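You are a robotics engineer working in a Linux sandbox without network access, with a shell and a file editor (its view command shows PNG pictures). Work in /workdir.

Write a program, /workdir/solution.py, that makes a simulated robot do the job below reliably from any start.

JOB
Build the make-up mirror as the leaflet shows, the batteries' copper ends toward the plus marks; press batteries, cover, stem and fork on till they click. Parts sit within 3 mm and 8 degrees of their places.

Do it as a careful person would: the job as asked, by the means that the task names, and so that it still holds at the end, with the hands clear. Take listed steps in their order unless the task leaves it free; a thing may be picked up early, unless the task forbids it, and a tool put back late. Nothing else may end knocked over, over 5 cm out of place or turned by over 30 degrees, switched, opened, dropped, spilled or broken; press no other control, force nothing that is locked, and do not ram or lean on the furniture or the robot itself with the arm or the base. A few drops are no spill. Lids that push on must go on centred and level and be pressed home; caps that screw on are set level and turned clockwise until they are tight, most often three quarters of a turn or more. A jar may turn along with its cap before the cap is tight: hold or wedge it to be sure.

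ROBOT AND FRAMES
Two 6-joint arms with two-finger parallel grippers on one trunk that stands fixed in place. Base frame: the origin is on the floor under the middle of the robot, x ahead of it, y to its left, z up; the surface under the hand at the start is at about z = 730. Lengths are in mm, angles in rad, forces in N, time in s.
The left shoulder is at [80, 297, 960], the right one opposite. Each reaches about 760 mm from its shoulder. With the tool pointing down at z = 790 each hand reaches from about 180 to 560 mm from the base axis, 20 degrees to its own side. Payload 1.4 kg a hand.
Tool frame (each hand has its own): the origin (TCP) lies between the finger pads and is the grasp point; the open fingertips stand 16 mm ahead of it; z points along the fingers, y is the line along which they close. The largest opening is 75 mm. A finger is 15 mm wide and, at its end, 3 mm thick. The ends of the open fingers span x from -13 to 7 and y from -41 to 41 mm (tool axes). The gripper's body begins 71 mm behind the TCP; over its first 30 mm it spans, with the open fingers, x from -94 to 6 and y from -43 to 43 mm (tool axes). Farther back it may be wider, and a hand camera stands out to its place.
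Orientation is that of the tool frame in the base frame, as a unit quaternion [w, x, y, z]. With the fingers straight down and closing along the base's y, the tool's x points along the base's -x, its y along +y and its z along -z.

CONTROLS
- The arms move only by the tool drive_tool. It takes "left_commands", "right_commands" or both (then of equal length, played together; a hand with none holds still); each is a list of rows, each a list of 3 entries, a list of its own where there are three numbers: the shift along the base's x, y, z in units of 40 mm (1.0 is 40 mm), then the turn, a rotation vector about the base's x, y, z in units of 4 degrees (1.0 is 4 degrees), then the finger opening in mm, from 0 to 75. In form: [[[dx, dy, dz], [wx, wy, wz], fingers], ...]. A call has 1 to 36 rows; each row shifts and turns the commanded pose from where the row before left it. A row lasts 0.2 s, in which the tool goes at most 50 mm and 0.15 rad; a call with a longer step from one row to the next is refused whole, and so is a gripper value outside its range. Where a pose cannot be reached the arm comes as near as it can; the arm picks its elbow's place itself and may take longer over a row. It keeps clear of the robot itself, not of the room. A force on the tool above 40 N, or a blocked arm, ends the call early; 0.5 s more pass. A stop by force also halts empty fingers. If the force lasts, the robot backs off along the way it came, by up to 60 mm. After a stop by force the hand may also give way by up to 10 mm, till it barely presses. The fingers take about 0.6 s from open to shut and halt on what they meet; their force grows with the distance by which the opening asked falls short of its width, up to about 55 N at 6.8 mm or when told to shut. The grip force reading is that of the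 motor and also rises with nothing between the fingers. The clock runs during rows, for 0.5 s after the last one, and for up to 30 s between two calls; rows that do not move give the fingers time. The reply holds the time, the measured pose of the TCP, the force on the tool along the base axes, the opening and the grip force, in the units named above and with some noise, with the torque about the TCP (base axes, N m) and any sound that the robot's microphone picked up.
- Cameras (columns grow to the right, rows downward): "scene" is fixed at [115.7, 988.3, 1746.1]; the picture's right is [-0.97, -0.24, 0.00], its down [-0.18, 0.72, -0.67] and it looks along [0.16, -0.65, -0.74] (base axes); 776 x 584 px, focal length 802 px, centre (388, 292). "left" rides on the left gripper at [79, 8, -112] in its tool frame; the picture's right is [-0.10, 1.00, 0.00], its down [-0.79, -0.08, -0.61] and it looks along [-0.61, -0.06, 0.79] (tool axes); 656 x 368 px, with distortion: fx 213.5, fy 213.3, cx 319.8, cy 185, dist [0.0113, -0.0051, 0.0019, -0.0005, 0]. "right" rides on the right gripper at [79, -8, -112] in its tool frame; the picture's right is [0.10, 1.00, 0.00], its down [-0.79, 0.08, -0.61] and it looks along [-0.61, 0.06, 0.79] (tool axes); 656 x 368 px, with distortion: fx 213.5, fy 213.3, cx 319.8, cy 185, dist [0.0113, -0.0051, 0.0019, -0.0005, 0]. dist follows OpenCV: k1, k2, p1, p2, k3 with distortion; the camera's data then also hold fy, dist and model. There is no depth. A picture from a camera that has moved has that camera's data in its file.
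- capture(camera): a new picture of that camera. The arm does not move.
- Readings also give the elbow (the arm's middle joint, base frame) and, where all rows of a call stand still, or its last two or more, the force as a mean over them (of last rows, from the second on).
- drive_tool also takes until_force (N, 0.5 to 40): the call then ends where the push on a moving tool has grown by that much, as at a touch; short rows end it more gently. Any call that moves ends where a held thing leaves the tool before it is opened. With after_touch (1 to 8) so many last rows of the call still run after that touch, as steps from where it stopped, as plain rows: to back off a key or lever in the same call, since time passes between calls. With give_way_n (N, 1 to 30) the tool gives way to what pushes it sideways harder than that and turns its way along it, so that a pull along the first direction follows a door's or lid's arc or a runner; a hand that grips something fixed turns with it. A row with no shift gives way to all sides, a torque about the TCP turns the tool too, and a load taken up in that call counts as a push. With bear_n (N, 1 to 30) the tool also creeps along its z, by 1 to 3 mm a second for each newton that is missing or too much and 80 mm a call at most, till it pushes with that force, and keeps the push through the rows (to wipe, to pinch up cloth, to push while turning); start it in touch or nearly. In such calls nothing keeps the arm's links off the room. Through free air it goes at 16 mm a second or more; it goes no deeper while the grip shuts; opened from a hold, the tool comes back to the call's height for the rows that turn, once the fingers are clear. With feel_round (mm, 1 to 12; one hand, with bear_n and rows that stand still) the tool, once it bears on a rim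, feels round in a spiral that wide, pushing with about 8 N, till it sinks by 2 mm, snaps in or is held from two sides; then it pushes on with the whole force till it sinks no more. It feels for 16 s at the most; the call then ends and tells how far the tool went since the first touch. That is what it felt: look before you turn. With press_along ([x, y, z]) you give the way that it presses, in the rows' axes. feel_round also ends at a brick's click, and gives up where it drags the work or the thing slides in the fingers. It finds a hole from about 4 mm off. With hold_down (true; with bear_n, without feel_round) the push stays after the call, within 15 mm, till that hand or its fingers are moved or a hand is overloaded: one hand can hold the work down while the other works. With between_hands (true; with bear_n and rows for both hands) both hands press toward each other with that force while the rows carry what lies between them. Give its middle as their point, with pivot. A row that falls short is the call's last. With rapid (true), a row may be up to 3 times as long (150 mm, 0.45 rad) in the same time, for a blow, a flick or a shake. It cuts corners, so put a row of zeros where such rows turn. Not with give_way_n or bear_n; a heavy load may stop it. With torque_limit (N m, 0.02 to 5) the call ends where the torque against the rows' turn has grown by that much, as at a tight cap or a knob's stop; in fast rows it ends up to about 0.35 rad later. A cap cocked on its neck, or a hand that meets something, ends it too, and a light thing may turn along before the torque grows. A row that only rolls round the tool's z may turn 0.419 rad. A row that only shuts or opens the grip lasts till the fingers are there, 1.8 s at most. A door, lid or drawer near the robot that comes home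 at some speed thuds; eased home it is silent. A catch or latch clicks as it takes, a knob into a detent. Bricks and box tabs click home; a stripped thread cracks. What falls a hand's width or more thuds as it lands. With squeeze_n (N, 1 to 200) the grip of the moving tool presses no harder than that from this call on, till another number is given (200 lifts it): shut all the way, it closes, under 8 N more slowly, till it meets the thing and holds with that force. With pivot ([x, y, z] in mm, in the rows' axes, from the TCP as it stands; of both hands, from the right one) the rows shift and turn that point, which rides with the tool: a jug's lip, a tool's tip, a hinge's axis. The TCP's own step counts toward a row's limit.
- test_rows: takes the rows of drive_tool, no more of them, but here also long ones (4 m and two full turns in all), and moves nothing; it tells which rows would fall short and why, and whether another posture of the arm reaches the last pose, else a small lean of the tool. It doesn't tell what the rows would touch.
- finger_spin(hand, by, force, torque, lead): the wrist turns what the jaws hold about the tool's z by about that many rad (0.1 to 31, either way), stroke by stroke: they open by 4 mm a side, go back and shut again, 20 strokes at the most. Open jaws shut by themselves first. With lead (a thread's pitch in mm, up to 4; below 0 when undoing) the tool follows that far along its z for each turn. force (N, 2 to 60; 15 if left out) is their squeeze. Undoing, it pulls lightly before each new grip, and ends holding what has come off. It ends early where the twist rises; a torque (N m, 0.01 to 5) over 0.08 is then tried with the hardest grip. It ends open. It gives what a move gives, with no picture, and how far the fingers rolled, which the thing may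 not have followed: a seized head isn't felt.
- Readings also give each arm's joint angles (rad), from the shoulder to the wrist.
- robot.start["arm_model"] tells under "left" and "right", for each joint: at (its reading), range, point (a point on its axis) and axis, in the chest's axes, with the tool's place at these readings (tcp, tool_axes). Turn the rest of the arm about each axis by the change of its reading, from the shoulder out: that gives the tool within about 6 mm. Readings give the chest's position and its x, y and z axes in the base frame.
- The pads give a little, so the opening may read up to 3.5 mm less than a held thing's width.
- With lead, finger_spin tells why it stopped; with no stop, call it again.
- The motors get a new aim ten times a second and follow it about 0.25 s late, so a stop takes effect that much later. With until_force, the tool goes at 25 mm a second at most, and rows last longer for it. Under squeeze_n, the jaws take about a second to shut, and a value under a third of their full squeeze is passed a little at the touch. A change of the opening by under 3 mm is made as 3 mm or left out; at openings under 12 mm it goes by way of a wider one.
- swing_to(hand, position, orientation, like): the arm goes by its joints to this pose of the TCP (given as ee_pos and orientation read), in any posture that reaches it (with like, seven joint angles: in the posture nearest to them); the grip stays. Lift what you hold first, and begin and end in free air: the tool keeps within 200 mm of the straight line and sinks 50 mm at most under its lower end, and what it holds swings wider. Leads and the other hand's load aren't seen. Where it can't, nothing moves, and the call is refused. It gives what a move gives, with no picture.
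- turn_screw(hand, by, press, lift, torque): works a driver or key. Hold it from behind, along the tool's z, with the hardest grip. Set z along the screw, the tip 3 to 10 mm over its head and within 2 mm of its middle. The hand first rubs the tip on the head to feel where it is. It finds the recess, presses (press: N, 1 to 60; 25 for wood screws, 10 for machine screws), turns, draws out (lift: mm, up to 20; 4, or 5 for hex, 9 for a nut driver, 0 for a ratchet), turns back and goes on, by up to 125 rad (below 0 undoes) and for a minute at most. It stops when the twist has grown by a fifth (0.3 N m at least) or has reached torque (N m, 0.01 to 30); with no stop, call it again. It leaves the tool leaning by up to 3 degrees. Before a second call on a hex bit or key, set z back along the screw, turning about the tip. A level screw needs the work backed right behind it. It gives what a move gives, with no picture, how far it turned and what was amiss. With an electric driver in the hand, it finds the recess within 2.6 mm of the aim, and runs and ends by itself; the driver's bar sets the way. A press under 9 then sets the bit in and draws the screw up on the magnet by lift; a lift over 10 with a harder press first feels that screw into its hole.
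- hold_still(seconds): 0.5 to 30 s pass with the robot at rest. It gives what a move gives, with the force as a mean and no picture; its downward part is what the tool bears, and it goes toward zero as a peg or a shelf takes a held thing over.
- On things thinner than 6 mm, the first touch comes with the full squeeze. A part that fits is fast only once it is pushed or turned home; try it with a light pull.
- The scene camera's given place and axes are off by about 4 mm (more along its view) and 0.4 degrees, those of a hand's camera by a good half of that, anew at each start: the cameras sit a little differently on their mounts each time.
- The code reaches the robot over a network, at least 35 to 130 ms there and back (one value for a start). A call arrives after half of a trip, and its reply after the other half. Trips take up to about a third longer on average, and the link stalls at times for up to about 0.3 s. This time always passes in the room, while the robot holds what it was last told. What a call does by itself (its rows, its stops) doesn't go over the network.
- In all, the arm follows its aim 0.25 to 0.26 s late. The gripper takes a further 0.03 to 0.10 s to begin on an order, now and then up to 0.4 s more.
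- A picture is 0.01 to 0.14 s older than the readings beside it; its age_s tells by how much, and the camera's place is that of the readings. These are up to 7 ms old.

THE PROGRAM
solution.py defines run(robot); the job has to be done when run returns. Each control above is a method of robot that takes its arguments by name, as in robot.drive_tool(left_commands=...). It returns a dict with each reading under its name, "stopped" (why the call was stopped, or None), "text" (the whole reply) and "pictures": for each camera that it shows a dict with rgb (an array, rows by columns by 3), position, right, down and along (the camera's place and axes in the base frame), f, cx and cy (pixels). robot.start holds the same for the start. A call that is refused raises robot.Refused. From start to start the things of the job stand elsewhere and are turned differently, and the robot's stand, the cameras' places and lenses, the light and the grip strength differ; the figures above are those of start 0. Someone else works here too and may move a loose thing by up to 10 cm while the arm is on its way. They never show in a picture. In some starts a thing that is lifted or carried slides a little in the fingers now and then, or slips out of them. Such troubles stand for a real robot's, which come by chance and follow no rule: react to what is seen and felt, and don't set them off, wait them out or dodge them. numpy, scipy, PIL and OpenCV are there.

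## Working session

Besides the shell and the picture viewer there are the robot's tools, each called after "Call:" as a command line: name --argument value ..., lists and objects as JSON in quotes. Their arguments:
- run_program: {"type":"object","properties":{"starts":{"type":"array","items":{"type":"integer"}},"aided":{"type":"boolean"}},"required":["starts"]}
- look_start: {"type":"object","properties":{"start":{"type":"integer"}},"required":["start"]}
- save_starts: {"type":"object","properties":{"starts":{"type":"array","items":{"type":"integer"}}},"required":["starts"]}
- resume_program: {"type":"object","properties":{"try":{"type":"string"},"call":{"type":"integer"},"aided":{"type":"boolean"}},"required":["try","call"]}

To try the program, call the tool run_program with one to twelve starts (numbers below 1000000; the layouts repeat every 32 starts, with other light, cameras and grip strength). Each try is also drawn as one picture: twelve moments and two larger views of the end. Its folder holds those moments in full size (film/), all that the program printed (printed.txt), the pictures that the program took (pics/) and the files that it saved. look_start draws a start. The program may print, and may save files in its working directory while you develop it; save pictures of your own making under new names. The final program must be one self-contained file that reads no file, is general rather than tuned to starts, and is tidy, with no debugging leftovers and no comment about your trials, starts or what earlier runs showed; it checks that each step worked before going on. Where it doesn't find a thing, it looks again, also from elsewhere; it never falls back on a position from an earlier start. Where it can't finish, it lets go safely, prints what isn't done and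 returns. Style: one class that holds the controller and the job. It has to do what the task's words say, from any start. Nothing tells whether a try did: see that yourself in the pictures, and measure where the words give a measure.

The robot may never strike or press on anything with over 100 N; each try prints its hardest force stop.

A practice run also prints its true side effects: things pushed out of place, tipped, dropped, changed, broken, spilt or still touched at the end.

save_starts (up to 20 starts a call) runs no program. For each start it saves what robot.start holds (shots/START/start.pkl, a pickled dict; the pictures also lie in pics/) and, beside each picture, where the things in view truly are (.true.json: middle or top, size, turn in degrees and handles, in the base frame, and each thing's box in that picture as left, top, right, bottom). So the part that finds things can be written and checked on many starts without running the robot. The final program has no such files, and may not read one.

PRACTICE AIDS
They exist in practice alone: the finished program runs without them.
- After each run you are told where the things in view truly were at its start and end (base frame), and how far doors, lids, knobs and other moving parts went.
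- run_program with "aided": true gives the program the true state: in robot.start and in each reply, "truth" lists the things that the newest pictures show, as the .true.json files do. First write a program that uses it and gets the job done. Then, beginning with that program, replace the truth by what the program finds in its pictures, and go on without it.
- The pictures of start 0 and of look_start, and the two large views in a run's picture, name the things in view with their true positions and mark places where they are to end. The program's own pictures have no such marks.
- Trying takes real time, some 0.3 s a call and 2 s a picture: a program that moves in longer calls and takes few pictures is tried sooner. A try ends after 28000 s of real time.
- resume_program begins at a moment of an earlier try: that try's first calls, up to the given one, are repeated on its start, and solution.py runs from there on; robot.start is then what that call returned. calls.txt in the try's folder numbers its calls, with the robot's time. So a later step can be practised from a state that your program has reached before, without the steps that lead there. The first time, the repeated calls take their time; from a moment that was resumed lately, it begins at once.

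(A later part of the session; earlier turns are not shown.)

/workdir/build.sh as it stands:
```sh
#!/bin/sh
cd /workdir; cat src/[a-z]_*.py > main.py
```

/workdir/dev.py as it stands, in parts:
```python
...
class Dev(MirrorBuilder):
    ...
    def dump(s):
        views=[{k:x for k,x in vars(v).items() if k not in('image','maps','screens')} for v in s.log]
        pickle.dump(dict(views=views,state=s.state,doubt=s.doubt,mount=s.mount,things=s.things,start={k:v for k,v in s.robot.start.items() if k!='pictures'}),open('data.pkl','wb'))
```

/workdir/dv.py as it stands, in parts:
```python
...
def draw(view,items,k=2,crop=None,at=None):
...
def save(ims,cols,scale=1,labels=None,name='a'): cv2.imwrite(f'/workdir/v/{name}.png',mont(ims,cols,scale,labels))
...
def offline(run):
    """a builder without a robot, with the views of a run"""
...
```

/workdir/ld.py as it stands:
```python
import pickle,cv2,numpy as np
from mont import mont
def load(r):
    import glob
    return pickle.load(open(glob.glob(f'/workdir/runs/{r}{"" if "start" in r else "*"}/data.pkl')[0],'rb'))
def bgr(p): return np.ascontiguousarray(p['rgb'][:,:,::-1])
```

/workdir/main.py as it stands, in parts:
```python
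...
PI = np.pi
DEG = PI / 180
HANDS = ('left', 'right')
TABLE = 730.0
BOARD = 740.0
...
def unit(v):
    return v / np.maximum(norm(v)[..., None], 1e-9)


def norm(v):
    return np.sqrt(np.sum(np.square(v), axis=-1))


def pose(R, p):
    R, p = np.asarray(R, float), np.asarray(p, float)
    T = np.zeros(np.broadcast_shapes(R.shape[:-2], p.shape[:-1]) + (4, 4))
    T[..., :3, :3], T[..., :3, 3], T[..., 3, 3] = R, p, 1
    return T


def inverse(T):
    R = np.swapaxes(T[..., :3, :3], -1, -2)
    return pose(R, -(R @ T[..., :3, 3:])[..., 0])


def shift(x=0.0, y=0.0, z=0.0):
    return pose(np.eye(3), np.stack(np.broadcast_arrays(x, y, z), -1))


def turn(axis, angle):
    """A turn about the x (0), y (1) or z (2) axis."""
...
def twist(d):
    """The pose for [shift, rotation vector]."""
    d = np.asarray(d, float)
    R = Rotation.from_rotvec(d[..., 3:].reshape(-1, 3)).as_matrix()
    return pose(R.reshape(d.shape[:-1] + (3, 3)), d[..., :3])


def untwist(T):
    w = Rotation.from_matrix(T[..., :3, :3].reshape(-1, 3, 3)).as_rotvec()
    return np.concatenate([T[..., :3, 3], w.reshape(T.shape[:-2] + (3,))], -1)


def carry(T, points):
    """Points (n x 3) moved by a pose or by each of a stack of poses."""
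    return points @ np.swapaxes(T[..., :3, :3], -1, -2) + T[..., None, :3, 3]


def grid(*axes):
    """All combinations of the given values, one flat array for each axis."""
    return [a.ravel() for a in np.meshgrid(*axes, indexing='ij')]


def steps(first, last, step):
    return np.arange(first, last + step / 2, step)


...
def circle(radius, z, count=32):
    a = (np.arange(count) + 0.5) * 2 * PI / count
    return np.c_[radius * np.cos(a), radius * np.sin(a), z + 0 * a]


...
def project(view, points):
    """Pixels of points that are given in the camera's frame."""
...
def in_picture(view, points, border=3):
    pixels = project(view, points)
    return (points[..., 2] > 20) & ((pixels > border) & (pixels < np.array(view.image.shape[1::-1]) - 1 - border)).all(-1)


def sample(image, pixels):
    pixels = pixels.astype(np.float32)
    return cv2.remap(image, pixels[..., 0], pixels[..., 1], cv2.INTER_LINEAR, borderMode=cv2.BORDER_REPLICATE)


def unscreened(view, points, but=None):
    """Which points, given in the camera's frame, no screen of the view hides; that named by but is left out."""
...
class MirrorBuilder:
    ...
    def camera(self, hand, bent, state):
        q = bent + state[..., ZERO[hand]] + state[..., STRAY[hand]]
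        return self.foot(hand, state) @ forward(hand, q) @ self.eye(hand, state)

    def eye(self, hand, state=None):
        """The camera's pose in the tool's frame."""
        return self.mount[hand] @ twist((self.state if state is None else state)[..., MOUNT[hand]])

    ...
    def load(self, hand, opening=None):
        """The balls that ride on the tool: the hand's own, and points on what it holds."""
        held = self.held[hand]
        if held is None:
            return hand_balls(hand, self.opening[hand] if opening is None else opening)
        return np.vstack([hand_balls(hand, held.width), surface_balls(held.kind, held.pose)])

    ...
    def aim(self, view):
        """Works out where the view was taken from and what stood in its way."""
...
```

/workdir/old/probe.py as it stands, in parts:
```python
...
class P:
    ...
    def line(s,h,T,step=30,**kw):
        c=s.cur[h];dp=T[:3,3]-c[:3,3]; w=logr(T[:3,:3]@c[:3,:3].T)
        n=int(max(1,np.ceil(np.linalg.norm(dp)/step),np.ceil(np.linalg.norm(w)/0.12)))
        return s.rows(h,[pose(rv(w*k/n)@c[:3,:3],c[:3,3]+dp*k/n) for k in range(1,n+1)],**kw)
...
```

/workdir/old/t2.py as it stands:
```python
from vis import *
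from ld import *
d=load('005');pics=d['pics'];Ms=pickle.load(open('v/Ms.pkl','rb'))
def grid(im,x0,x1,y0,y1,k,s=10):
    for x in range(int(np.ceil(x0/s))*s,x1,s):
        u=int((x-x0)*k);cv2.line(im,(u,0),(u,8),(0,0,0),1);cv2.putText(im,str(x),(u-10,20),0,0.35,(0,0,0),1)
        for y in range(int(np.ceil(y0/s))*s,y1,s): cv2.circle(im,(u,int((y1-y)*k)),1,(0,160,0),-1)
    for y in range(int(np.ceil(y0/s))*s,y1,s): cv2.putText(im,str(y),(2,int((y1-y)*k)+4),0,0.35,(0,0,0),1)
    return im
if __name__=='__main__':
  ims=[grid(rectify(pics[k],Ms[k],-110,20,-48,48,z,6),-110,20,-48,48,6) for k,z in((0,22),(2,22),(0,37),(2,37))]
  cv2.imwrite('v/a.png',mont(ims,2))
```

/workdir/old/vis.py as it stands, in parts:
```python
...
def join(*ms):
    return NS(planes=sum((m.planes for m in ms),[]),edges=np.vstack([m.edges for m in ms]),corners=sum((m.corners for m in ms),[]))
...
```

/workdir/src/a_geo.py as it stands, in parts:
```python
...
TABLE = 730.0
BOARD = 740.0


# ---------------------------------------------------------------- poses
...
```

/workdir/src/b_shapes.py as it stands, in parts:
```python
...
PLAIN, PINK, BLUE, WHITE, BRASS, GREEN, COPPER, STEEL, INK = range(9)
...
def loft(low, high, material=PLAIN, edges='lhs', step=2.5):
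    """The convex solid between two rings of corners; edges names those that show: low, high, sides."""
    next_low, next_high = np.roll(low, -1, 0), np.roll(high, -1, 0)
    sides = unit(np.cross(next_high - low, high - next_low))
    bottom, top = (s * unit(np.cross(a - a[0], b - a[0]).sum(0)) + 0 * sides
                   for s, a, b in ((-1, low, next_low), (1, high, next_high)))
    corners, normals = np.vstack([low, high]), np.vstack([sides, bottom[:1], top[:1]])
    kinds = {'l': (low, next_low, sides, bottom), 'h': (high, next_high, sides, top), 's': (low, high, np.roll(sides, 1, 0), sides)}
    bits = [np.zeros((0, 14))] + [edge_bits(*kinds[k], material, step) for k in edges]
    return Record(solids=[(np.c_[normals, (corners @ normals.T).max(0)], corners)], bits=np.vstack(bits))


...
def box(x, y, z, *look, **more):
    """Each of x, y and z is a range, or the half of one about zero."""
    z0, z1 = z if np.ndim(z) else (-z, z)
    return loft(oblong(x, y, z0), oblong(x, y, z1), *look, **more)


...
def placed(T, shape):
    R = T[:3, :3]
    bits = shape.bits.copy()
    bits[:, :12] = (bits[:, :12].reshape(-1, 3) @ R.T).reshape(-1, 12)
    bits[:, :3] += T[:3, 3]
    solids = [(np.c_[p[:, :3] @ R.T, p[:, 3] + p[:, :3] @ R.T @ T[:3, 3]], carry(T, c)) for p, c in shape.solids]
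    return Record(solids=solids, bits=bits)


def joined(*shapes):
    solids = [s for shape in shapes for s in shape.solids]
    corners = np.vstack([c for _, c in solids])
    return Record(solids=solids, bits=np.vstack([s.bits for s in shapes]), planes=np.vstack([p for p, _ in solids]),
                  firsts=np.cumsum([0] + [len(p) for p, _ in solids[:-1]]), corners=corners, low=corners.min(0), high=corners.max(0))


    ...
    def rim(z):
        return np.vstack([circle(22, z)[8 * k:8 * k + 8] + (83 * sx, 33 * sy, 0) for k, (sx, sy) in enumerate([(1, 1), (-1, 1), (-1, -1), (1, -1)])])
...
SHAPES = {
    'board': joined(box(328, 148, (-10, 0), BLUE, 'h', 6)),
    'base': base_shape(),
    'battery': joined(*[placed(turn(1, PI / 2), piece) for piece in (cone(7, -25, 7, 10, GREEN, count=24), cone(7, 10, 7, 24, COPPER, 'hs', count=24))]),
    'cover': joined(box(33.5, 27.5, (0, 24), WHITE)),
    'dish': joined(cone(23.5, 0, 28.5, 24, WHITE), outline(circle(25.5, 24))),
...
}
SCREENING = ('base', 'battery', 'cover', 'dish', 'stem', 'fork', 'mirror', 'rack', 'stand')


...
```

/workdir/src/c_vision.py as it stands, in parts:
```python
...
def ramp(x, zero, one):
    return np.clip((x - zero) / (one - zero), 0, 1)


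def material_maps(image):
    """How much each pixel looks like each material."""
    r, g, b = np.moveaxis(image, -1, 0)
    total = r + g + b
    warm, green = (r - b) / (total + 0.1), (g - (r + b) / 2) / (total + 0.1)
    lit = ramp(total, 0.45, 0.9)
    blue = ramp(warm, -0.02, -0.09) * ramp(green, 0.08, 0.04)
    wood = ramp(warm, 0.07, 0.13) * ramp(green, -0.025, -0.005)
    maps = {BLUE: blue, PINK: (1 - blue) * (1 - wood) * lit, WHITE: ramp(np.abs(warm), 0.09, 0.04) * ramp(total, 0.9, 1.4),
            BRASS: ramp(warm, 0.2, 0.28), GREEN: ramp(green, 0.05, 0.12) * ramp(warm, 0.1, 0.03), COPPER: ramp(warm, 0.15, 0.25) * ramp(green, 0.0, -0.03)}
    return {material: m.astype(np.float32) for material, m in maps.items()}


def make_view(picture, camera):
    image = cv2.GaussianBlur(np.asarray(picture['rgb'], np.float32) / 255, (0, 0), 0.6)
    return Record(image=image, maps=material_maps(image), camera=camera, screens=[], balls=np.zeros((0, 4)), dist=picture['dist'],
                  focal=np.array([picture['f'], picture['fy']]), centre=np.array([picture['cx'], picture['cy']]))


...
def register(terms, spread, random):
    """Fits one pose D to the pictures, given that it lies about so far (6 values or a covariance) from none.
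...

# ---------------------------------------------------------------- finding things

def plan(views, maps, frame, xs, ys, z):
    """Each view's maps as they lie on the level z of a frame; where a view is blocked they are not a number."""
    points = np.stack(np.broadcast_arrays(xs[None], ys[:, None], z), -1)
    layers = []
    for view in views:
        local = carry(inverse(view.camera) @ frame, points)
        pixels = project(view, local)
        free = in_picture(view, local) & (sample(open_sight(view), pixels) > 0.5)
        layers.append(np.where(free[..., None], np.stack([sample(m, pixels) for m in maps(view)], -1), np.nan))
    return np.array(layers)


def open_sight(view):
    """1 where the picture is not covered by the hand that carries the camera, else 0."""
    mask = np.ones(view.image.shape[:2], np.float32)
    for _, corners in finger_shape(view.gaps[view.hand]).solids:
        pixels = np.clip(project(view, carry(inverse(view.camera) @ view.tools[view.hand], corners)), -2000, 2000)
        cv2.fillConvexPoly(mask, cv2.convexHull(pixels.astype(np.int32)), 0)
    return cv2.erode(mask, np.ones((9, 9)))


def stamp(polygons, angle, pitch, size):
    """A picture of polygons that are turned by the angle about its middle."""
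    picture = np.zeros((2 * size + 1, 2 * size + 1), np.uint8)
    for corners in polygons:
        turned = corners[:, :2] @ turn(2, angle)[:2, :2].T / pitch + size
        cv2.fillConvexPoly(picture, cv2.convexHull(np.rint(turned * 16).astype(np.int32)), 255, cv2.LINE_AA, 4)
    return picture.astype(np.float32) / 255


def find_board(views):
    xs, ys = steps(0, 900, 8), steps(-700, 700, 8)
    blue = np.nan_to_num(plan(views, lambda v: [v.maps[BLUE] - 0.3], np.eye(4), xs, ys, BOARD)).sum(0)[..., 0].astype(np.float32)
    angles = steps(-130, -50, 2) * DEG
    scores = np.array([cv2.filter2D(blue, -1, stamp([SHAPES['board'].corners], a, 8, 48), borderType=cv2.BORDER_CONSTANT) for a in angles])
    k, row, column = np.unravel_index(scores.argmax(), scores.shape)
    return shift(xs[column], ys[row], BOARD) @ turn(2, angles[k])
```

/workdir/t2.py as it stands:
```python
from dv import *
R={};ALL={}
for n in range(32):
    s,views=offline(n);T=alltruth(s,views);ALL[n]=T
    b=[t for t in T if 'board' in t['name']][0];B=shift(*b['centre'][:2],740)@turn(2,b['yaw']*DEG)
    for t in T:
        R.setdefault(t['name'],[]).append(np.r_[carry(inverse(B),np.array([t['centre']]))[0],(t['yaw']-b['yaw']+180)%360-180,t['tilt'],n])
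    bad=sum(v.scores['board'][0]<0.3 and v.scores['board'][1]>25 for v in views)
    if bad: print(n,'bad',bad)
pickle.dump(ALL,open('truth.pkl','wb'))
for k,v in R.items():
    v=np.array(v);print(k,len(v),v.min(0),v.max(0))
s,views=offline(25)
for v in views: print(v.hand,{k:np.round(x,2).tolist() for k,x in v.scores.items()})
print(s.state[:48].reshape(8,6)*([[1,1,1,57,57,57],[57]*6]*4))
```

```bash
cd /workdir && sed -i "s/(t\['yaw'\]-b/(t.get('yaw',0)-b/; s/t\['tilt'\],n/t.get('tilt',0),n/" t2.py && python3 t2.py
```

```text
2 bad 3
12 bad 1
21 bad 1
25 bad 3
earring dish 32 [ 250.23 -163.      6.   -149.      0.      0.  ] [354.31 144.74  12.   176.    26.    31.  ]
round mirror 32 [224.    82.91  59.     0.     0.     0.  ] [225.93  87.03  59.     0.     0.    31.  ]
battery 64 [-322.68 -202.54   -3.   -172.      9.      0.  ] [ 33.43 198.4    7.   179.   171.    31.  ]
battery cover 32 [-315.39 -167.      2.   -171.      0.      0.  ] [-10.33 206.11  12.   167.    15.    31.  ]
mirror stem 32 [  32.32 -167.7     4.   -173.     84.      0.  ] [243.01 247.97  14.   179.   100.    31.  ]
mirror fork 32 [-322.76 -171.82    4.   -176.     81.      0.  ] [-123.4  178.5   11.   179.   100.    31. ]
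mirror base 32 [-0.89 19.99 18.    0.    0.    0.  ] [ 0.7 20.2 18.   0.   0.  31. ]
blue work board 32 [-0. -0. 26.  0.  0.  0.] [ 0.  0. 26.  0.  0. 31.]
make-up mirror leaflet 32 [-97.66 312.58 123.   -17.     0.     0.  ] [133.88 371.28 123.    18.     0.    31.  ]
face cloth 3 [-544.99  353.91    8.     84.      0.      1.  ] [-539.94  361.38    8.     92.      0.     27.  ]
left {'board': [0.61, 248.08]}
right {'board': [0.13, 242.19]}
right {'board': [0.37, 125.7], 'base': [0.19, 411.86]}
right {'board': [0.41, 102.61], 'base': [0.27, 450.47]}
right {'board': [0.28, 113.0], 'base': [0.18, 26.6]}
right {'board': [0.3, 87.26], 'base': [0.0, 0.0]}
right {'board': [0.33, 108.8], 'base': [0.0, 0.0]}
right {'board': [0.49, 137.98], 'base': [0.24, 520.3]}
right {'board': [0.39, 132.78], 'base': [0.2, 456.37]}
left {'board': [0.58, 138.43], 'base': [0.27, 449.14]}
left {'board': [0.6, 143.59], 'base': [0.33, 409.84]}
left {'board': [0.67, 116.69], 'base': [0.4, 108.98]}
left {'board': [0.59, 123.26], 'base': [0.37, 153.14]}
left {'board': [0.62, 118.0], 'base': [0.44, 5.31]}
left {'board': [0.65, 146.7], 'base': [0.39, 404.48]}
left {'board': [0.58, 129.66], 'base': [0.45, 402.32]}
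[[ 0.42 -2.22  0.19  0.15 -1.04  0.07]
 [ 1.14  0.36  0.32 -0.24 -1.89 -3.74]
 [ 0.68 -1.86  4.43 -0.05  0.13  0.11]
 [ 0.03  0.01 -0.04 -0.12  0.02 -0.01]
 [23.81  0.38 -4.91 -0.34 -0.92  0.02]
 [ 0.41  0.45 -0.71  5.81  0.47  3.64]
 [ 2.5  -1.94 -0.26  0.05  0.14 -0.02]
 [ 0.02  0.03  0.04  0.11  0.05  0.03]]
```

```bash
cd /workdir && cat > t3.py <<'E'
from dv import *
S=[]
for n in range(32):
    d=load(glob.glob(f'/workdir/runs/01[456]_start{32+n}')[0].split('/')[-1])
    x=d['state'][:48].reshape(2,24)[:,:18]*([1,1,1,57.3,57.3,57.3]+[57.3]*6+[1,1,1,57.3,57.3,57.3])
    if n not in (2,23,29): S+=list(x)
S=np.array(S);print(S.mean(0));print(S.std(0));print(np.abs(S).max(0))
C=np.corrcoef(S.T)
for i in range(18):
    for j in range(i):
        if abs(C[i,j])>0.45: print(i,j,round(C[i,j],2),np.polyfit(S[:,i],S[:,j],1))
print(np.sort(S[:,9]).round(1));print(np.sort(S[:,10]).round(1));print(np.sort(S[:,11]).round(1))
E
python3 t3.py
```

```text
[-0.87 -1.12  0.37 -0.04 -0.75 -0.01 -0.11  0.21  0.12 -0.03 -0.07  0.12  1.1   0.52 -0.43 -0.06  0.05 -0.  ]
[6.21 4.17 2.13 0.2  0.24 0.04 0.56 0.3  0.36 2.33 1.18 2.15 1.29 1.54 2.25 0.12 0.11 0.09]
[23.81 15.21  6.27  0.9   1.21  0.07  1.17  0.95  1.02  6.85  3.44  6.05  3.85  3.45  7.07  0.41  0.33  0.19]
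2 0 -0.5 [-1.45 -0.34]
6 5 1.0 [0.06 0.  ]
9 0 0.75 [ 2.01 -0.82]
9 2 -0.58 [-0.53  0.35]
11 5 -0.49 [-0.01 -0.01]
11 6 -0.49 [-0.13 -0.09]
17 16 0.83 [1.06 0.05]
[-6.8 -3.9 -3.9 -3.2 -3.1 -2.7 -2.5 -2.5 -2.4 -2.1 -2.1 -1.9 -1.6 -1.5 -1.5 -1.4 -1.4 -1.4 -1.3 -1.1 -1.  -1.  -1.  -1.  -0.8 -0.7 -0.7 -0.6 -0.2 -0.2 -0.1  0.1  0.3
  0.5  0.9  0.9  0.9  1.   1.1  1.2  1.3  1.3  1.4  1.5  1.8  2.   2.   2.   2.   2.2  2.3  2.3  3.1  3.3  3.6  4.   5.3  5.8]
[-2.9 -2.5 -2.  -1.9 -1.9 -1.7 -1.4 -1.4 -1.3 -1.2 -1.1 -1.  -0.9 -0.9 -0.9 -0.9 -0.8 -0.8 -0.7 -0.7 -0.5 -0.5 -0.5 -0.4 -0.3 -0.1 -0.  -0.   0.   0.   0.1  0.2  0.2
  0.3  0.4  0.4  0.5  0.5  0.5  0.5  0.6  0.7  0.7  0.8  0.8  0.8  0.8  0.8  0.9  0.9  1.1  1.3  1.4  1.4  1.7  1.8  2.   3.4]
[-6.  -3.8 -3.3 -3.1 -2.7 -2.5 -2.2 -2.2 -1.9 -1.8 -1.5 -1.5 -1.4 -1.4 -1.3 -1.2 -1.  -0.8 -0.8 -0.8 -0.7 -0.6 -0.6 -0.5 -0.3 -0.3 -0.2 -0.2 -0.1  0.1  0.2  0.2  0.2
  0.4  0.4  0.4  0.5  0.5  0.7  0.8  0.9  1.1  1.2  1.9  1.9  2.   2.1  2.4  2.4  2.6  2.6  2.7  3.   3.3  3.6  3.7  4.6  5.4]
```

```bash
cd /workdir && cat > t4.py <<'E'
from dv import *
ALL=pickle.load(open('truth.pkl','rb'));P={}
for n in range(32):
    if n in(2,25): continue
    s,views=offline(n);T=ALL[n]
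    b=[t for t in T if t['name']=='mirror base'][0];G=s.things['base'].pose@inverse(shift(*b['centre'][:2],740)@turn(2,b['yaw']*DEG))
    pts=[]
    for t in T:
        F=G@shift(*t['centre'])@turn(2,t.get('yaw',0)*DEG);u=np.linspace(-1,1,9)[:,None]
        if t['name']=='battery' and t['tilt'] in(9,171): pts+=[('green',carry(F,u*[12,0,0]+[-7,0,0])),('copper',carry(F,u*[3,0,0]+[17,0,0]))]
        if t['name']=='battery cover': pts+=[('cover',carry(F,u*[20,12,0]))]
        if t['name']=='earring dish': pts+=[('dish',carry(F,np.c_[np.cos(u*3),np.sin(u*3),0*u]*17))]
        if t['name']=='mirror stem': pts+=[('stem',carry(F,u*[0,33,0]+[0,-10,0])),('peg',carry(F,u*[0,2,0]+[0,42,0]))]
        if t['name']=='mirror fork': pts+=[('fork',carry(F,u*[60,0,0]+[0,26,0])),('fork',carry(F,u*[0,30,0]+[67,-5,0]))]
        if t['name']=='mirror base': pts+=[('base',carry(F,u*[80,0,0]+[0,45,0]))]
        if t['name']=='round mirror': pts+=[('rim',carry(F,np.c_[np.sin(u*1.2),0*u,np.cos(u*1.2)]*51))]
        if 'board' in t['name']: pts+=[('wood',carry(F,u*[350,0,0]+[0,190,-36])),('blue',carry(F,u*[150,0,0]+[0,-60,-26]))]
    for v in views:
        v.held={h:None for h in HANDS};s.aim(v);v.screens=[x for x in v.screens if x[0]!='base']
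        for name,p in pts:
            l=carry(inverse(v.camera),p);l=l[in_picture(v,l)]
            if len(l): l=l[unscreened(v,l)]
            if len(l): P.setdefault(name,[]).append(sample(v.image,project(v,l)[None])[0])
P={k:np.vstack(v) for k,v in P.items()};pickle.dump(P,open('px.pkl','wb'))
E
python3 t4.py; cat > t5.py <<'E'
from dv import *
P=pickle.load(open('px.pkl','rb'))
col=dict(green=(0,200,0),copper=(0,0,255),cover=(255,255,255),dish=(200,200,0),stem=(0,200,255),fork=(0,140,200),base=(255,0,255),rim=(150,0,150),wood=(60,90,120),blue=(255,100,0),peg=(128,128,128))
A=np.zeros((700,700,3),np.uint8);B=A.copy()
R=np.random.default_rng(0)
for it in range(1500):
  for k,c in P.items():
    r,g,b=c[R.integers(len(c))];t=r+g+b;w=(r-b)/(t+.1);gr=(g-(r+b)/2)/(t+.1)
    cv2.circle(A,(int((w+.35)*700),int(700-t*230)),1,col[k],-1);cv2.circle(B,(int((w+.35)*700),int(500-gr*1500)),1,col[k],-1)
for w in steps(-.3,.6,.1):
    for I in(A,B): x=int((w+.35)*700);cv2.line(I,(x,0),(x,700),(70,70,70));cv2.putText(I,'%.1f'%w,(x,695),0,.4,(255,255,255))
for t in steps(0,3,.5): y=int(700-t*230);cv2.line(A,(0,y),(700,y),(70,70,70));cv2.putText(A,'%.1f'%t,(0,y),0,.4,(255,255,255))
for t in steps(-.1,.3,.05): y=int(500-t*1500);cv2.line(B,(0,y),(700,y),(70,70,70));cv2.putText(B,'%.2f'%t,(0,y),0,.4,(255,255,255))
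for i,k in enumerate(col): cv2.putText(A,k,(620,20+16*i),0,.5,col[k])
save([A,B],2)
E
python3 t5.py
```

```text
(no output)
```

View /workdir/v/a.png

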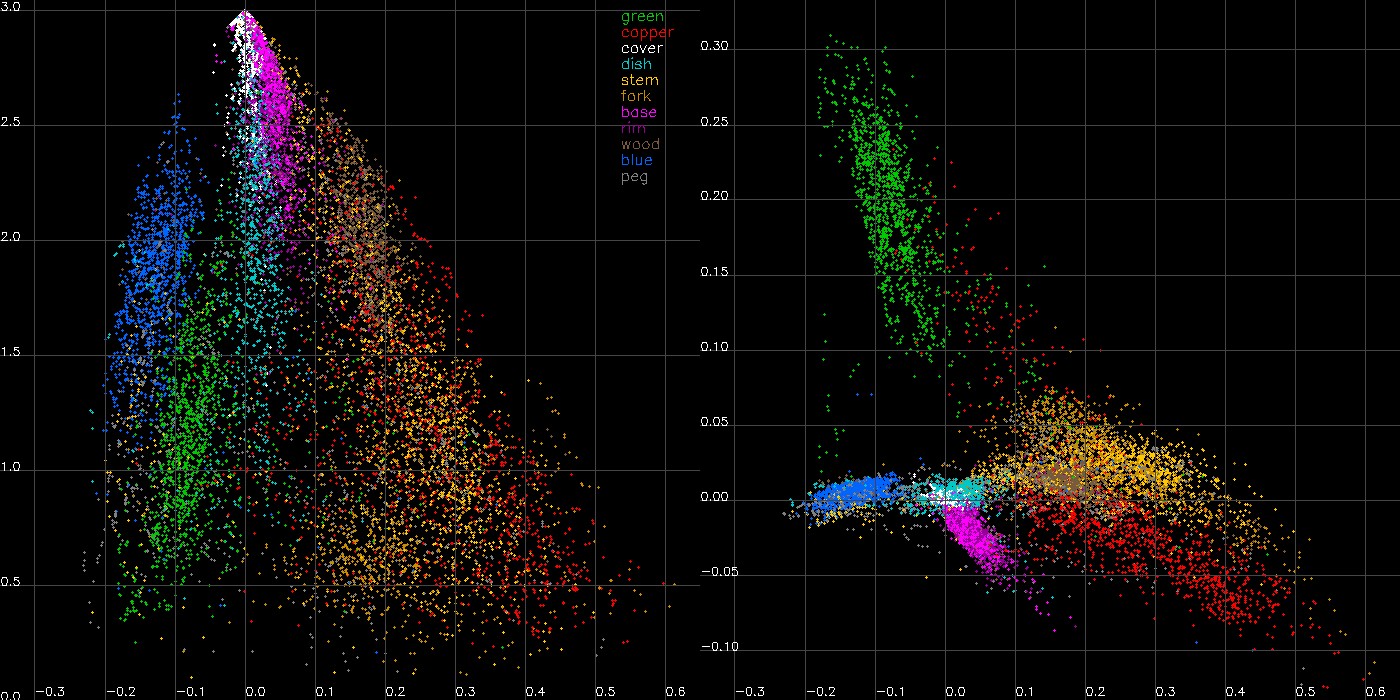

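```bash
cd /workdir && python3 - <<'E'
import re
p='src/b_shapes.py';s=open(p).read()
s=s.replace("""    return Record(solids=[(np.c_[normals, (corners @ normals.T).max(0)], corners)], bits=np.vstack(bits))
""","""    solid = Record(planes=np.c_[normals, (corners @ normals.T).max(0)], corners=corners, material=material)
    return Record(solids=[solid], bits=np.vstack(bits))
""")
s=s.replace("""    solids = [(np.c_[p[:, :3] @ R.T, p[:, 3] + p[:, :3] @ R.T @ T[:3, 3]], carry(T, c)) for p, c in shape.solids]
""","""    solids = [Record(planes=np.c_[s.planes[:, :3] @ R.T, s.planes[:, 3] + s.planes[:, :3] @ R.T @ T[:3, 3]],
                     corners=carry(T, s.corners), material=s.material) for s in shape.solids]
""")
s=s.replace("""    corners = np.vstack([c for _, c in solids])
    return Record(solids=solids, bits=np.vstack([s.bits for s in shapes]), planes=np.vstack([p for p, _ in solids]),
                  firsts=np.cumsum([0] + [len(p) for p, _ in solids[:-1]]), corners=corners, low=corners.min(0), high=corners.max(0))
""","""    corners = np.vstack([s.corners for s in solids])
    return Record(solids=solids, bits=np.vstack([s.bits for s in shapes]), planes=np.vstack([s.planes for s in solids]),
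                  firsts=np.cumsum([0] + [len(s.planes) for s in solids[:-1]]), corners=corners, low=corners.min(0), high=corners.max(0))
""")
s=s.replace("""    'board': joined(box(328, 148, (-10, 0), BLUE, 'h', 6)),
""","""    'board': joined(box(328, 148, (-10, 0), BLUE, 'h', 6)),
    'fittings': joined(box((-236, -224), (84, 96), (0, 12)), *[box((x - 3, x + 3), (y - 10.5, y + 10.5), (0, 12)) for x in (-232, -198) for y in (-55, -105)]),
""")
s=s.replace("""SCREENING = ('base', 'battery', 'cover', 'dish', 'stem', 'fork', 'mirror', 'rack', 'stand')
""","""SCREENING = ('base', 'battery', 'cover', 'dish', 'stem', 'fork', 'mirror', 'rack', 'leaflet', 'stand')

# The ways in which a thing lies on level ground, each with the turn about the vertical after which it looks the same.
RESTS = {
    'base': [(np.eye(4), 360)],
    'battery': [(shift(z=7), 360)],
    'cover': [(np.eye(4), 180)],
    'dish': [(np.eye(4), 10)],
    'stem': [(shift(-45, 0, 15) @ turn(1, PI / 2), 360), (np.eye(4), 90)],
    'fork': [(shift(0, 40, 13) @ turn(0, PI / 2), 360), (np.eye(4), 180)],
}
""")
open(p,'w').write(s)

p='src/c_vision.py';s=open(p).read()
a=s.index('def material_maps');b=s.index('def make_view')
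s=s[:a]+'''def material_maps(image):
    """How much each pixel looks like each material."""
    r, g, b = np.moveaxis(image, -1, 0)
    total = r + g + b
    warm, green = (r - b) / (total + 0.1), (g - (r + b) / 2) / (total + 0.1)
    ground = (np.abs(warm) > 0.08) & (total > 0.8)
    light = total / (np.percentile(total[ground], 60) if ground.sum() > 2000 else 2.0)
    blue = ramp(warm, -0.02, -0.09) * ramp(green, 0.08, 0.04)
    wood = ramp(warm, 0.07, 0.13) * ramp(green, -0.025, -0.005)
    metal = ramp(warm, 0.02, 0.09) * np.maximum(ramp(light, 0.8, 0.55), ramp(warm, 0.23, 0.3))
    maps = {BLUE: blue, PINK: (1 - blue) * (1 - wood) * ramp(total, 0.45, 0.9),
            WHITE: ramp(np.abs(warm - 0.012), 0.085, 0.045) * ramp(light, 0.4, 0.7) * ramp(green, 0.06, 0.03),
            BRASS: metal * ramp(green, -0.045, -0.02), GREEN: ramp(green, 0.05, 0.11) * ramp(warm, 0.1, 0.03),
            COPPER: ramp(warm, 0.05, 0.15) * np.maximum(ramp(green, 0.005, -0.02), 0.6 * metal)}
    return {material: m.astype(np.float32) for material, m in maps.items()}


'''+s[b:]
a=s.index('# ---------------------------------------------------------------- finding things')
s=s[:a]+'''# ---------------------------------------------------------------- finding things

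def ground(board, points):
    """The height of the board or the table under the points."""
    inside = (np.abs(carry(inverse(board), points)[..., :2]) < (330, 150)).all(-1)
    return np.where(inside, BOARD, TABLE)


def settled(board, kind, T):
    """The pose in which a thing comes to rest when it is let down from the pose T."""
    points = carry(T, SHAPES[kind].bits[:, :3])
    middle = points.mean(0)
    for reach in (0.3, 0.1, 0.03):
        tilts = shift(*middle) @ twist(np.c_[np.zeros((81, 3)), np.transpose(grid(*[np.linspace(-reach, reach, 9)] * 2)), np.zeros(81)])
        tries = tilts @ shift(*-middle) @ T
        points = carry(tries, SHAPES[kind].bits[::2, :3])
        lifts = (ground(board, points) - points[..., 2]).max(1)
        best = np.argmin(lifts + 2 * norm(untwist(tilts)[:, 3:]))
        T, middle = shift(z=lifts[best]) @ tries[best], middle + (0, 0, lifts[best])
    return T


def plan(views, points, materials, but=None):
    """For each material, how much the points (rows by columns) look like it on the whole; and how many views show them."""
    sums, count = np.zeros((len(materials),) + points.shape[:2], np.float32), np.zeros(points.shape[:2], np.float32)
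    for view in views:
        local = carry(inverse(view.camera), points)
        free = in_picture(view, local)
        free[free] = unscreened(view, local[free], but)
        pixels, weight = project(view, local), free * np.minimum(1, (380 / norm(local)) ** 2)
        sums += weight * np.array([sample(view.maps[m], pixels) for m in materials])
        count += weight
    return sums / np.maximum(count, 0.3), count


def stamp(polygons, pitch, size, grow=0):
    """A picture of convex polygons, grown by so much, about its middle."""
    picture = np.zeros((8 * size + 4, 8 * size + 4), np.uint8)
    for corners in polygons:
        hull = cv2.convexHull(np.rint(corners[:, :2] * 4 / pitch + 4 * size + 1.5).astype(np.int32))
        cv2.fillConvexPoly(picture, hull, 1)
        cv2.polylines(picture, [hull], True, 1, 1 + round(8 * grow / pitch))
    return cv2.resize(picture.astype(np.float32), (2 * size + 1, 2 * size + 1), interpolation=cv2.INTER_AREA)


def likely_places(views, shape, period, xs, ys, heights, count, but=None, rim=(5, 15)):
    """Poses on the level, with their scores, at which the footprint of a shape best fits the colours in the views."""
    pitch = xs[1] - xs[0]
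    materials = sorted({s.material for s in shape.solids} & set(views[0].maps))
    likeness, seen = plan(views, np.stack(np.broadcast_arrays(xs[None], ys[:, None], heights), -1), materials, but)
    seen = np.minimum(seen / 0.3, 1)
    size, angles = int((norm(shape.corners[:, :2]).max() + rim[1]) / pitch) + 1, np.arange(0, period, 6) * DEG
    scores = np.zeros((len(angles), len(ys), len(xs)))
    for k, angle in enumerate(angles):
        for material, layer in zip(materials, likeness):
            polygons = [carry(turn(2, angle), s.corners) for s in shape.solids if s.material == material]
            inside, around = stamp(polygons, pitch, size), stamp(polygons, pitch, size, rim[1]) - stamp(polygons, pitch, size, rim[0])
            for sign, kernel in ((1, inside), (-1, around)):
                total, share = (cv2.filter2D(m, -1, kernel / kernel.sum(), borderType=cv2.BORDER_CONSTANT) for m in (layer, seen))
                scores[k] += sign * total / np.maximum(share, 0.6) / len(materials)
    places = []
    for _ in range(count):
        k, row, column = np.unravel_index(scores.argmax(), scores.shape)
        places.append((scores[k, row, column], shift(xs[column], ys[row]) @ turn(2, angles[k])))
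        apart = np.abs((angles - angles[k] + period * DEG / 2) % (period * DEG) - period * DEG / 2)
        scores[(apart < 45 * DEG)[:, None, None] & (np.hypot(xs[None] - xs[column], ys[:, None] - ys[row]) < 30)] = -1
    return places


def best_views(views, name, point, count):
    """Those of the views that show the point best, from different sides."""
    def shows(view):
        local = carry(inverse(view.camera), point[None])
        return in_picture(view, local, 12)[0] and unscreened(view, local, name)[0]

    left, chosen = [v for v in views if shows(v)], []
    while left and len(chosen) < count:
        rays, taken = ([v.camera[:3, 3] - point for v in group] for group in (left, chosen))
        alike = [max([unit(r) @ unit(t) for t in taken] + [0]) for r in rays]
        chosen.append(left.pop(np.argmin(norm(np.array(rays)) * (1 + np.array(alike) ** 8))))
    return chosen


def fit_thing(views, name, kind, T, spread, random):
    """Fits a thing that stands near the pose T; the spread is that of its middle, along and about the room's axes."""
    middle = shift(*carry(T, SHAPES[kind].bits[:, :3]).mean(0))
    fit = register([(v, name, SHAPES[kind], inverse(v.camera) @ middle, inverse(middle) @ T) for v in views], spread, random)
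    fit.pose = middle @ fit.pose @ inverse(middle) @ T
    return fit


def seek(views, board, name, kind, xs, ys, random, count=4):
    """The places in an area where a loose thing may lie, as fits, the best first."""
    floor = cv2.GaussianBlur(ground(board, np.stack(np.broadcast_arrays(xs[None], ys[:, None], 0), -1)), (0, 0), 14 / (xs[1] - xs[0]))
    fits = []
    for rest, period in RESTS[kind]:
        shape = joined(placed(rest, SHAPES[kind]))
        places = likely_places(views, shape, period, xs, ys, floor + min(shape.high[2] / 2, 14), count, name)
        for likeness, place in places:
            if likeness > max(0.12, 0.5 * places[0][0]):
                T = settled(board, kind, place @ shift(z=BOARD) @ rest)
                near = best_views(views, name, carry(T, SHAPES[kind].corners).mean(0), 4)
                fit = fit_thing(near, name, kind, T, np.r_[4, 4, 2.5, np.array([5, 5, 6]) * DEG], random)
                fit.likeness = likeness
                fits.append(fit)
    return sorted(fits, key=lambda f: -f.score - 0.3 * f.likeness)


def find_board(views):
    shape = SHAPES['board']
    place = likely_places(views, shape, 180, steps(0, 900, 8), steps(-700, 700, 8), BOARD, 1, rim=(5, 50))[0][1]
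    return place @ shift(z=BOARD) @ turn(2, PI if place[1, 0] > 0 else 0)
'''
open(p,'w').write(s)
E
./build.sh; cat > t6.py <<'E'
from dv import *
import sys,time
ALL=pickle.load(open('truth.pkl','rb'))
NAMES={'battery':'battery','cover':'battery cover','dish':'earring dish','stem':'mirror stem','fork':'mirror fork'}
for n in map(int,sys.argv[1:]):
    s,views=offline(n);T=ALL[n];B=s.things['board'].pose
    b=[t for t in T if t['name']=='mirror base'][0];G=s.things['base'].pose@inverse(shift(*b['centre'][:2],740)@turn(2,b['yaw']*DEG))
    s.things['mirror']=Record(kind='mirror',pose=B@shift(225,85,59));s.things['rack']=Record(kind='rack',pose=B@shift(225,85))
    for v in views: s.aim(v)
    xs,ys=steps(150,850,4),steps(B[1,3]-450,B[1,3]+450,4)
    for kind in NAMES:
        t0=time.time();fits=seek(views,B,kind,kind,xs,ys,s.random);sh=SHAPES[kind]
        tr=carry(G,np.array([t['centre'] for t in T if t['name']==NAMES[kind]]))
        print(n,kind,'%.1fs'%(time.time()-t0),' | '.join('%.2f %.2f e%.0f'%(f.score,f.likeness,norm(tr-carry(f.pose,((sh.low+sh.high)/2)[None])).min()) for f in fits))
E
python3 t6.py 0 1 3
```

```text
0 battery 4.6s 0.39 0.63 e4 | 0.37 0.69 e3 | 0.41 0.43 e12 | 0.24 0.41 e13
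0 cover 3.5s 0.40 0.61 e5 | 0.16 0.65 e500 | 0.15 0.64 e497 | 0.14 0.60 e490
0 dish 3.0s 0.57 0.73 e2 | 0.22 0.44 e497 | 0.17 0.53 e329 | 0.16 0.45 e498
0 stem 7.7s 0.15 0.56 e810 | 0.14 0.58 e507 | 0.12 0.60 e507 | 0.15 0.50 e649 | 0.07 0.59 e785 | 0.08 0.51 e53 | 0.07 0.48 e508 | 0.05 0.47 e637
0 fork 8.7s 0.35 0.60 e4 | 0.29 0.47 e344 | 0.24 0.46 e338 | 0.19 0.48 e327 | 0.19 0.47 e317 | 0.06 0.36 e352 | 0.04 0.38 e366 | 0.04 0.34 e379
1 battery 5.2s 0.38 0.64 e1 | 0.35 0.73 e1 | 0.23 0.45 e13 | 0.21 0.43 e14
1 cover 3.6s 0.54 0.77 e3 | 0.27 0.72 e11 | 0.16 0.69 e660 | 0.14 0.68 e660
1 dish 3.5s 0.40 0.79 e2 | 0.20 0.52 e302 | 0.15 0.54 e655 | 0.14 0.44 e565
1 stem 8.7s 0.28 0.63 e2 | 0.18 0.56 e15 | 0.11 0.64 e473 | 0.11 0.61 e472 | 0.08 0.62 e52 | 0.08 0.53 e725 | 0.07 0.51 e476 | 0.07 0.51 e477
1 fork 9.3s 0.34 0.55 e1 | 0.15 0.32 e58 | 0.08 0.42 e572 | 0.10 0.34 e83 | 0.07 0.45 e38 | 0.08 0.40 e86 | 0.06 0.40 e80 | 0.00 0.32 e669
3 battery 4.7s 0.59 0.54 e2 | 0.46 0.61 e2 | 0.32 0.43 e15 | 0.14 0.31 e14
3 cover 4.2s 0.69 0.90 e2 | 0.36 0.82 e8 | 0.14 0.72 e362 | 0.12 0.72 e366
3 dish 3.6s 0.56 0.76 e3 | 0.15 0.65 e355 | 0.13 0.50 e491 | 0.11 0.45 e376
3 stem 8.4s 0.24 0.57 e322 | 0.18 0.60 e447 | 0.17 0.59 e491 | 0.17 0.57 e445 | 0.07 0.64 e763 | 0.11 0.47 e432 | 0.11 0.47 e457 | 0.11 0.47 e312
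3 fork 8.8s 0.32 0.69 e2 | 0.23 0.48 e329 | 0.22 0.44 e338 | 0.15 0.58 e47 | 0.09 0.44 e56 | 0.00 0.35 e355
```

```bash
cd /workdir && cat > t7.py <<'E'
from dv import *
import sys,time
ims=[]
for n in map(int,sys.argv[1:]):
    s,views=offline(n);B=s.things['board'].pose
    s.things['mirror']=Record(kind='mirror',pose=B@shift(225,85,59));s.things['rack']=Record(kind='rack',pose=B@shift(225,85))
    for v in views: s.aim(v)
    xs,ys=steps(-460,460,3),steps(-260,330,3)
    P=carry(B,np.stack(np.broadcast_arrays(xs[None],ys[:,None],8),-1))
    L,c=plan(views,P,[WHITE,GREEN,BRASS])
    ims.append((np.moveaxis(L,0,-1)*255).astype(np.uint8)[::-1].copy())
save(ims,4,1.25,sys.argv[1:])
E
python3 t7.py 0 1 3 8 19 23 26 27
```

```text
(no output)
```

View /workdir/v/a.png

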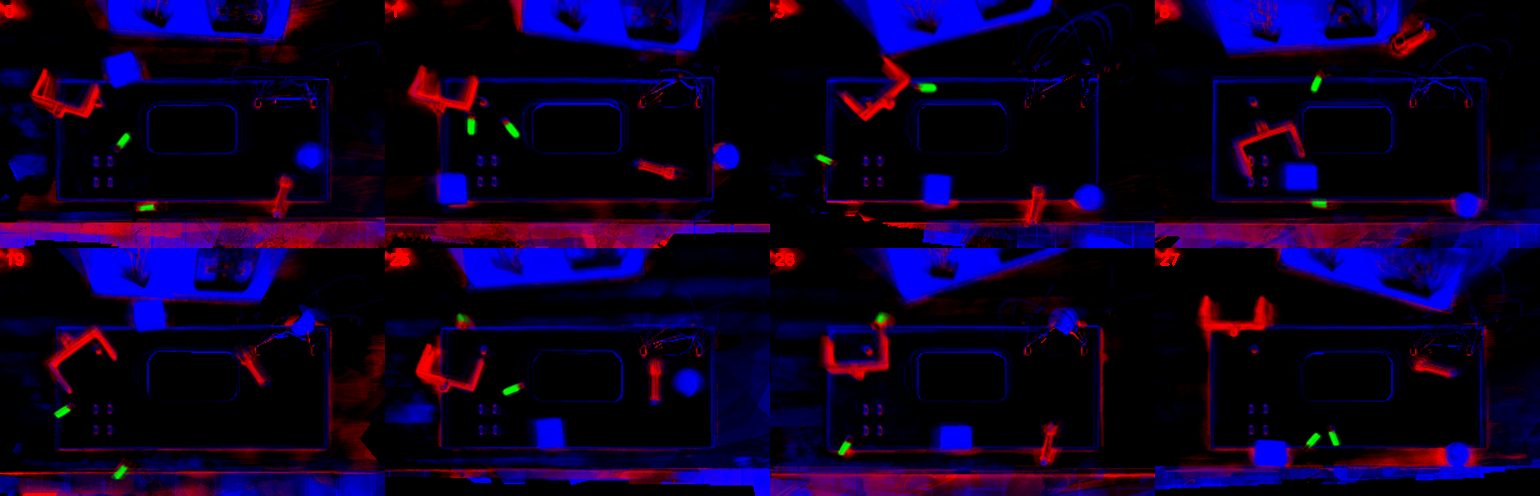

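```bash
cd /workdir && python3 - <<'E'
p='src/c_vision.py';s=open(p).read()
s=s.replace('''def likely_places(views, shape, period, xs, ys, heights, count, but=None, rim=(5, 15)):
    """Poses on the level, with their scores, at which the footprint of a shape best fits the colours in the views."""
    pitch = xs[1] - xs[0]
    materials = sorted({s.material for s in shape.solids} & set(views[0].maps))
    likeness, seen = plan(views, np.stack(np.broadcast_arrays(xs[None], ys[:, None], heights), -1), materials, but)
''','''def likely_places(views, shape, period, frame, xs, ys, heights, count, but=None, rim=(5, 15)):
    """Poses on the level of a frame, with their scores, at which the footprint of a shape best fits the views' colours."""
    pitch = xs[1] - xs[0]
    materials = sorted({s.material for s in shape.solids} & set(views[0].maps))
    likeness, seen = plan(views, carry(frame, np.stack(np.broadcast_arrays(xs[None], ys[:, None], heights), -1)), materials, but)
''')
s=s.replace("places.append((scores[k, row, column], shift(","places.append((scores[k, row, column], frame @ shift(")
a=s.index('def seek(');b=s.index('def find_board')
s=s[:a]+'''def seek(views, board, name, kind, around, reach, random, count=4):
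    """Fits of a loose thing at the places within reach of a point where it may lie, the best first."""
    x, y, _ = carry(inverse(board), around[None])[0]
    xs, ys = steps(max(x - reach, -480), min(x + reach, 480), 3), steps(max(y - reach, TABLE_EDGE), min(y + reach, 330), 3)
    floor = cv2.GaussianBlur(ground(np.eye(4), np.stack(np.broadcast_arrays(xs[None], ys[:, None], 0), -1)), (0, 0), 5) - BOARD
    fits = []
    for rest, period in RESTS[kind]:
        shape = joined(placed(rest, SHAPES[kind]))
        places = likely_places(views, shape, period, board, xs, ys, floor + min(shape.high[2] / 2, 14), count, name)
        for likeness, place in places:
            if likeness > max(0.12, 0.5 * places[0][0]):
                T = settled(board, kind, place @ rest)
                near = best_views(views, name, carry(T, SHAPES[kind].corners).mean(0), 4)
                fit = fit_thing(near, name, kind, T, np.r_[4, 4, 2.5, np.array([5, 5, 6]) * DEG], random)
                fit.likeness = likeness
                fits.append(fit)
    return sorted(fits, key=lambda f: -f.score - 0.3 * f.likeness)


'''+s[b:]
s=s.replace("likely_places(views, shape, 180, steps(0, 900, 8), steps(-700, 700, 8), BOARD, 1, rim=(5, 50))[0][1]\n    return place @ shift(z=BOARD) @","likely_places(views, shape, 180, shift(z=BOARD), steps(0, 900, 8), steps(-700, 700, 8), 0, 1, rim=(5, 50))[0][1]\n    return place @")
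open(p,'w').write(s)
p='src/a_geo.py';s=open(p).read()
s=s.replace("BOARD = 740.0\n","BOARD = 740.0\nTABLE_EDGE = -204.0  # along the board's y\n")
open(p,'w').write(s)
E
./build.sh; cat > t6.py <<'E'
from dv import *
import sys,time
ALL=pickle.load(open('truth.pkl','rb'))
NAMES={'battery':'battery','cover':'battery cover','dish':'earring dish','stem':'mirror stem','fork':'mirror fork'}
ims=[]
for n in map(int,sys.argv[2:]):
    s,views=offline(n);T=ALL[n];B=s.things['board'].pose
    b=[t for t in T if t['name']=='mirror base'][0];G=s.things['base'].pose@inverse(shift(*b['centre'][:2],740)@turn(2,b['yaw']*DEG))
    s.things['mirror']=Record(kind='mirror',pose=B@shift(225,85,59));s.things['rack']=Record(kind='rack',pose=B@shift(225,85))
    for v in views: s.aim(v)
    for kind in sys.argv[1].split(','):
        t0=time.time();fits=seek(views,B,kind,kind,B[:3,3],600,s.random);sh=SHAPES[kind]
        tr=carry(G,np.array([t['centre'] for t in T if t['name']==NAMES[kind]]))
        print(n,kind,'%.1fs'%(time.time()-t0),' | '.join('%.2f %.2f e%.0f'%(f.score,f.likeness,norm(tr-carry(f.pose,((sh.low+sh.high)/2)[None])).min()) for f in fits))
        for v in best_views(views,kind,carry(fits[0].pose,sh.corners).mean(0),4): ims.append(draw(v,[(kind,sh,fits[0].pose,(0,0,255))],2.5,(380,280)))
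save(ims,4)
E
python3 t6.py stem,fork 0 3
```

```text
0 stem 8.8s 0.21 0.64 e814 | 0.18 0.68 e825 | 0.13 0.61 e507 | 0.14 0.58 e506 | 0.11 0.66 e828 | 0.08 0.51 e53 | 0.08 0.48 e508 | 0.06 0.51 e785
0 fork 9.0s 0.35 0.58 e5 | 0.17 0.35 e242 | 0.09 0.62 e269 | 0.15 0.34 e225 | 0.10 0.42 e51 | 0.06 0.48 e249 | 0.09 0.39 e56 | 0.09 0.37 e262
3 stem 9.0s 0.19 0.69 e800 | 0.19 0.59 e449 | 0.15 0.70 e788 | 0.17 0.60 e500 | 0.08 0.59 e772 | 0.11 0.46 e458 | 0.11 0.46 e434 | 0.07 0.52 e813
3 fork 7.2s 0.31 0.69 e3 | 0.13 0.57 e49 | 0.08 0.62 e341 | 0.08 0.50 e314 | 0.09 0.44 e57
```

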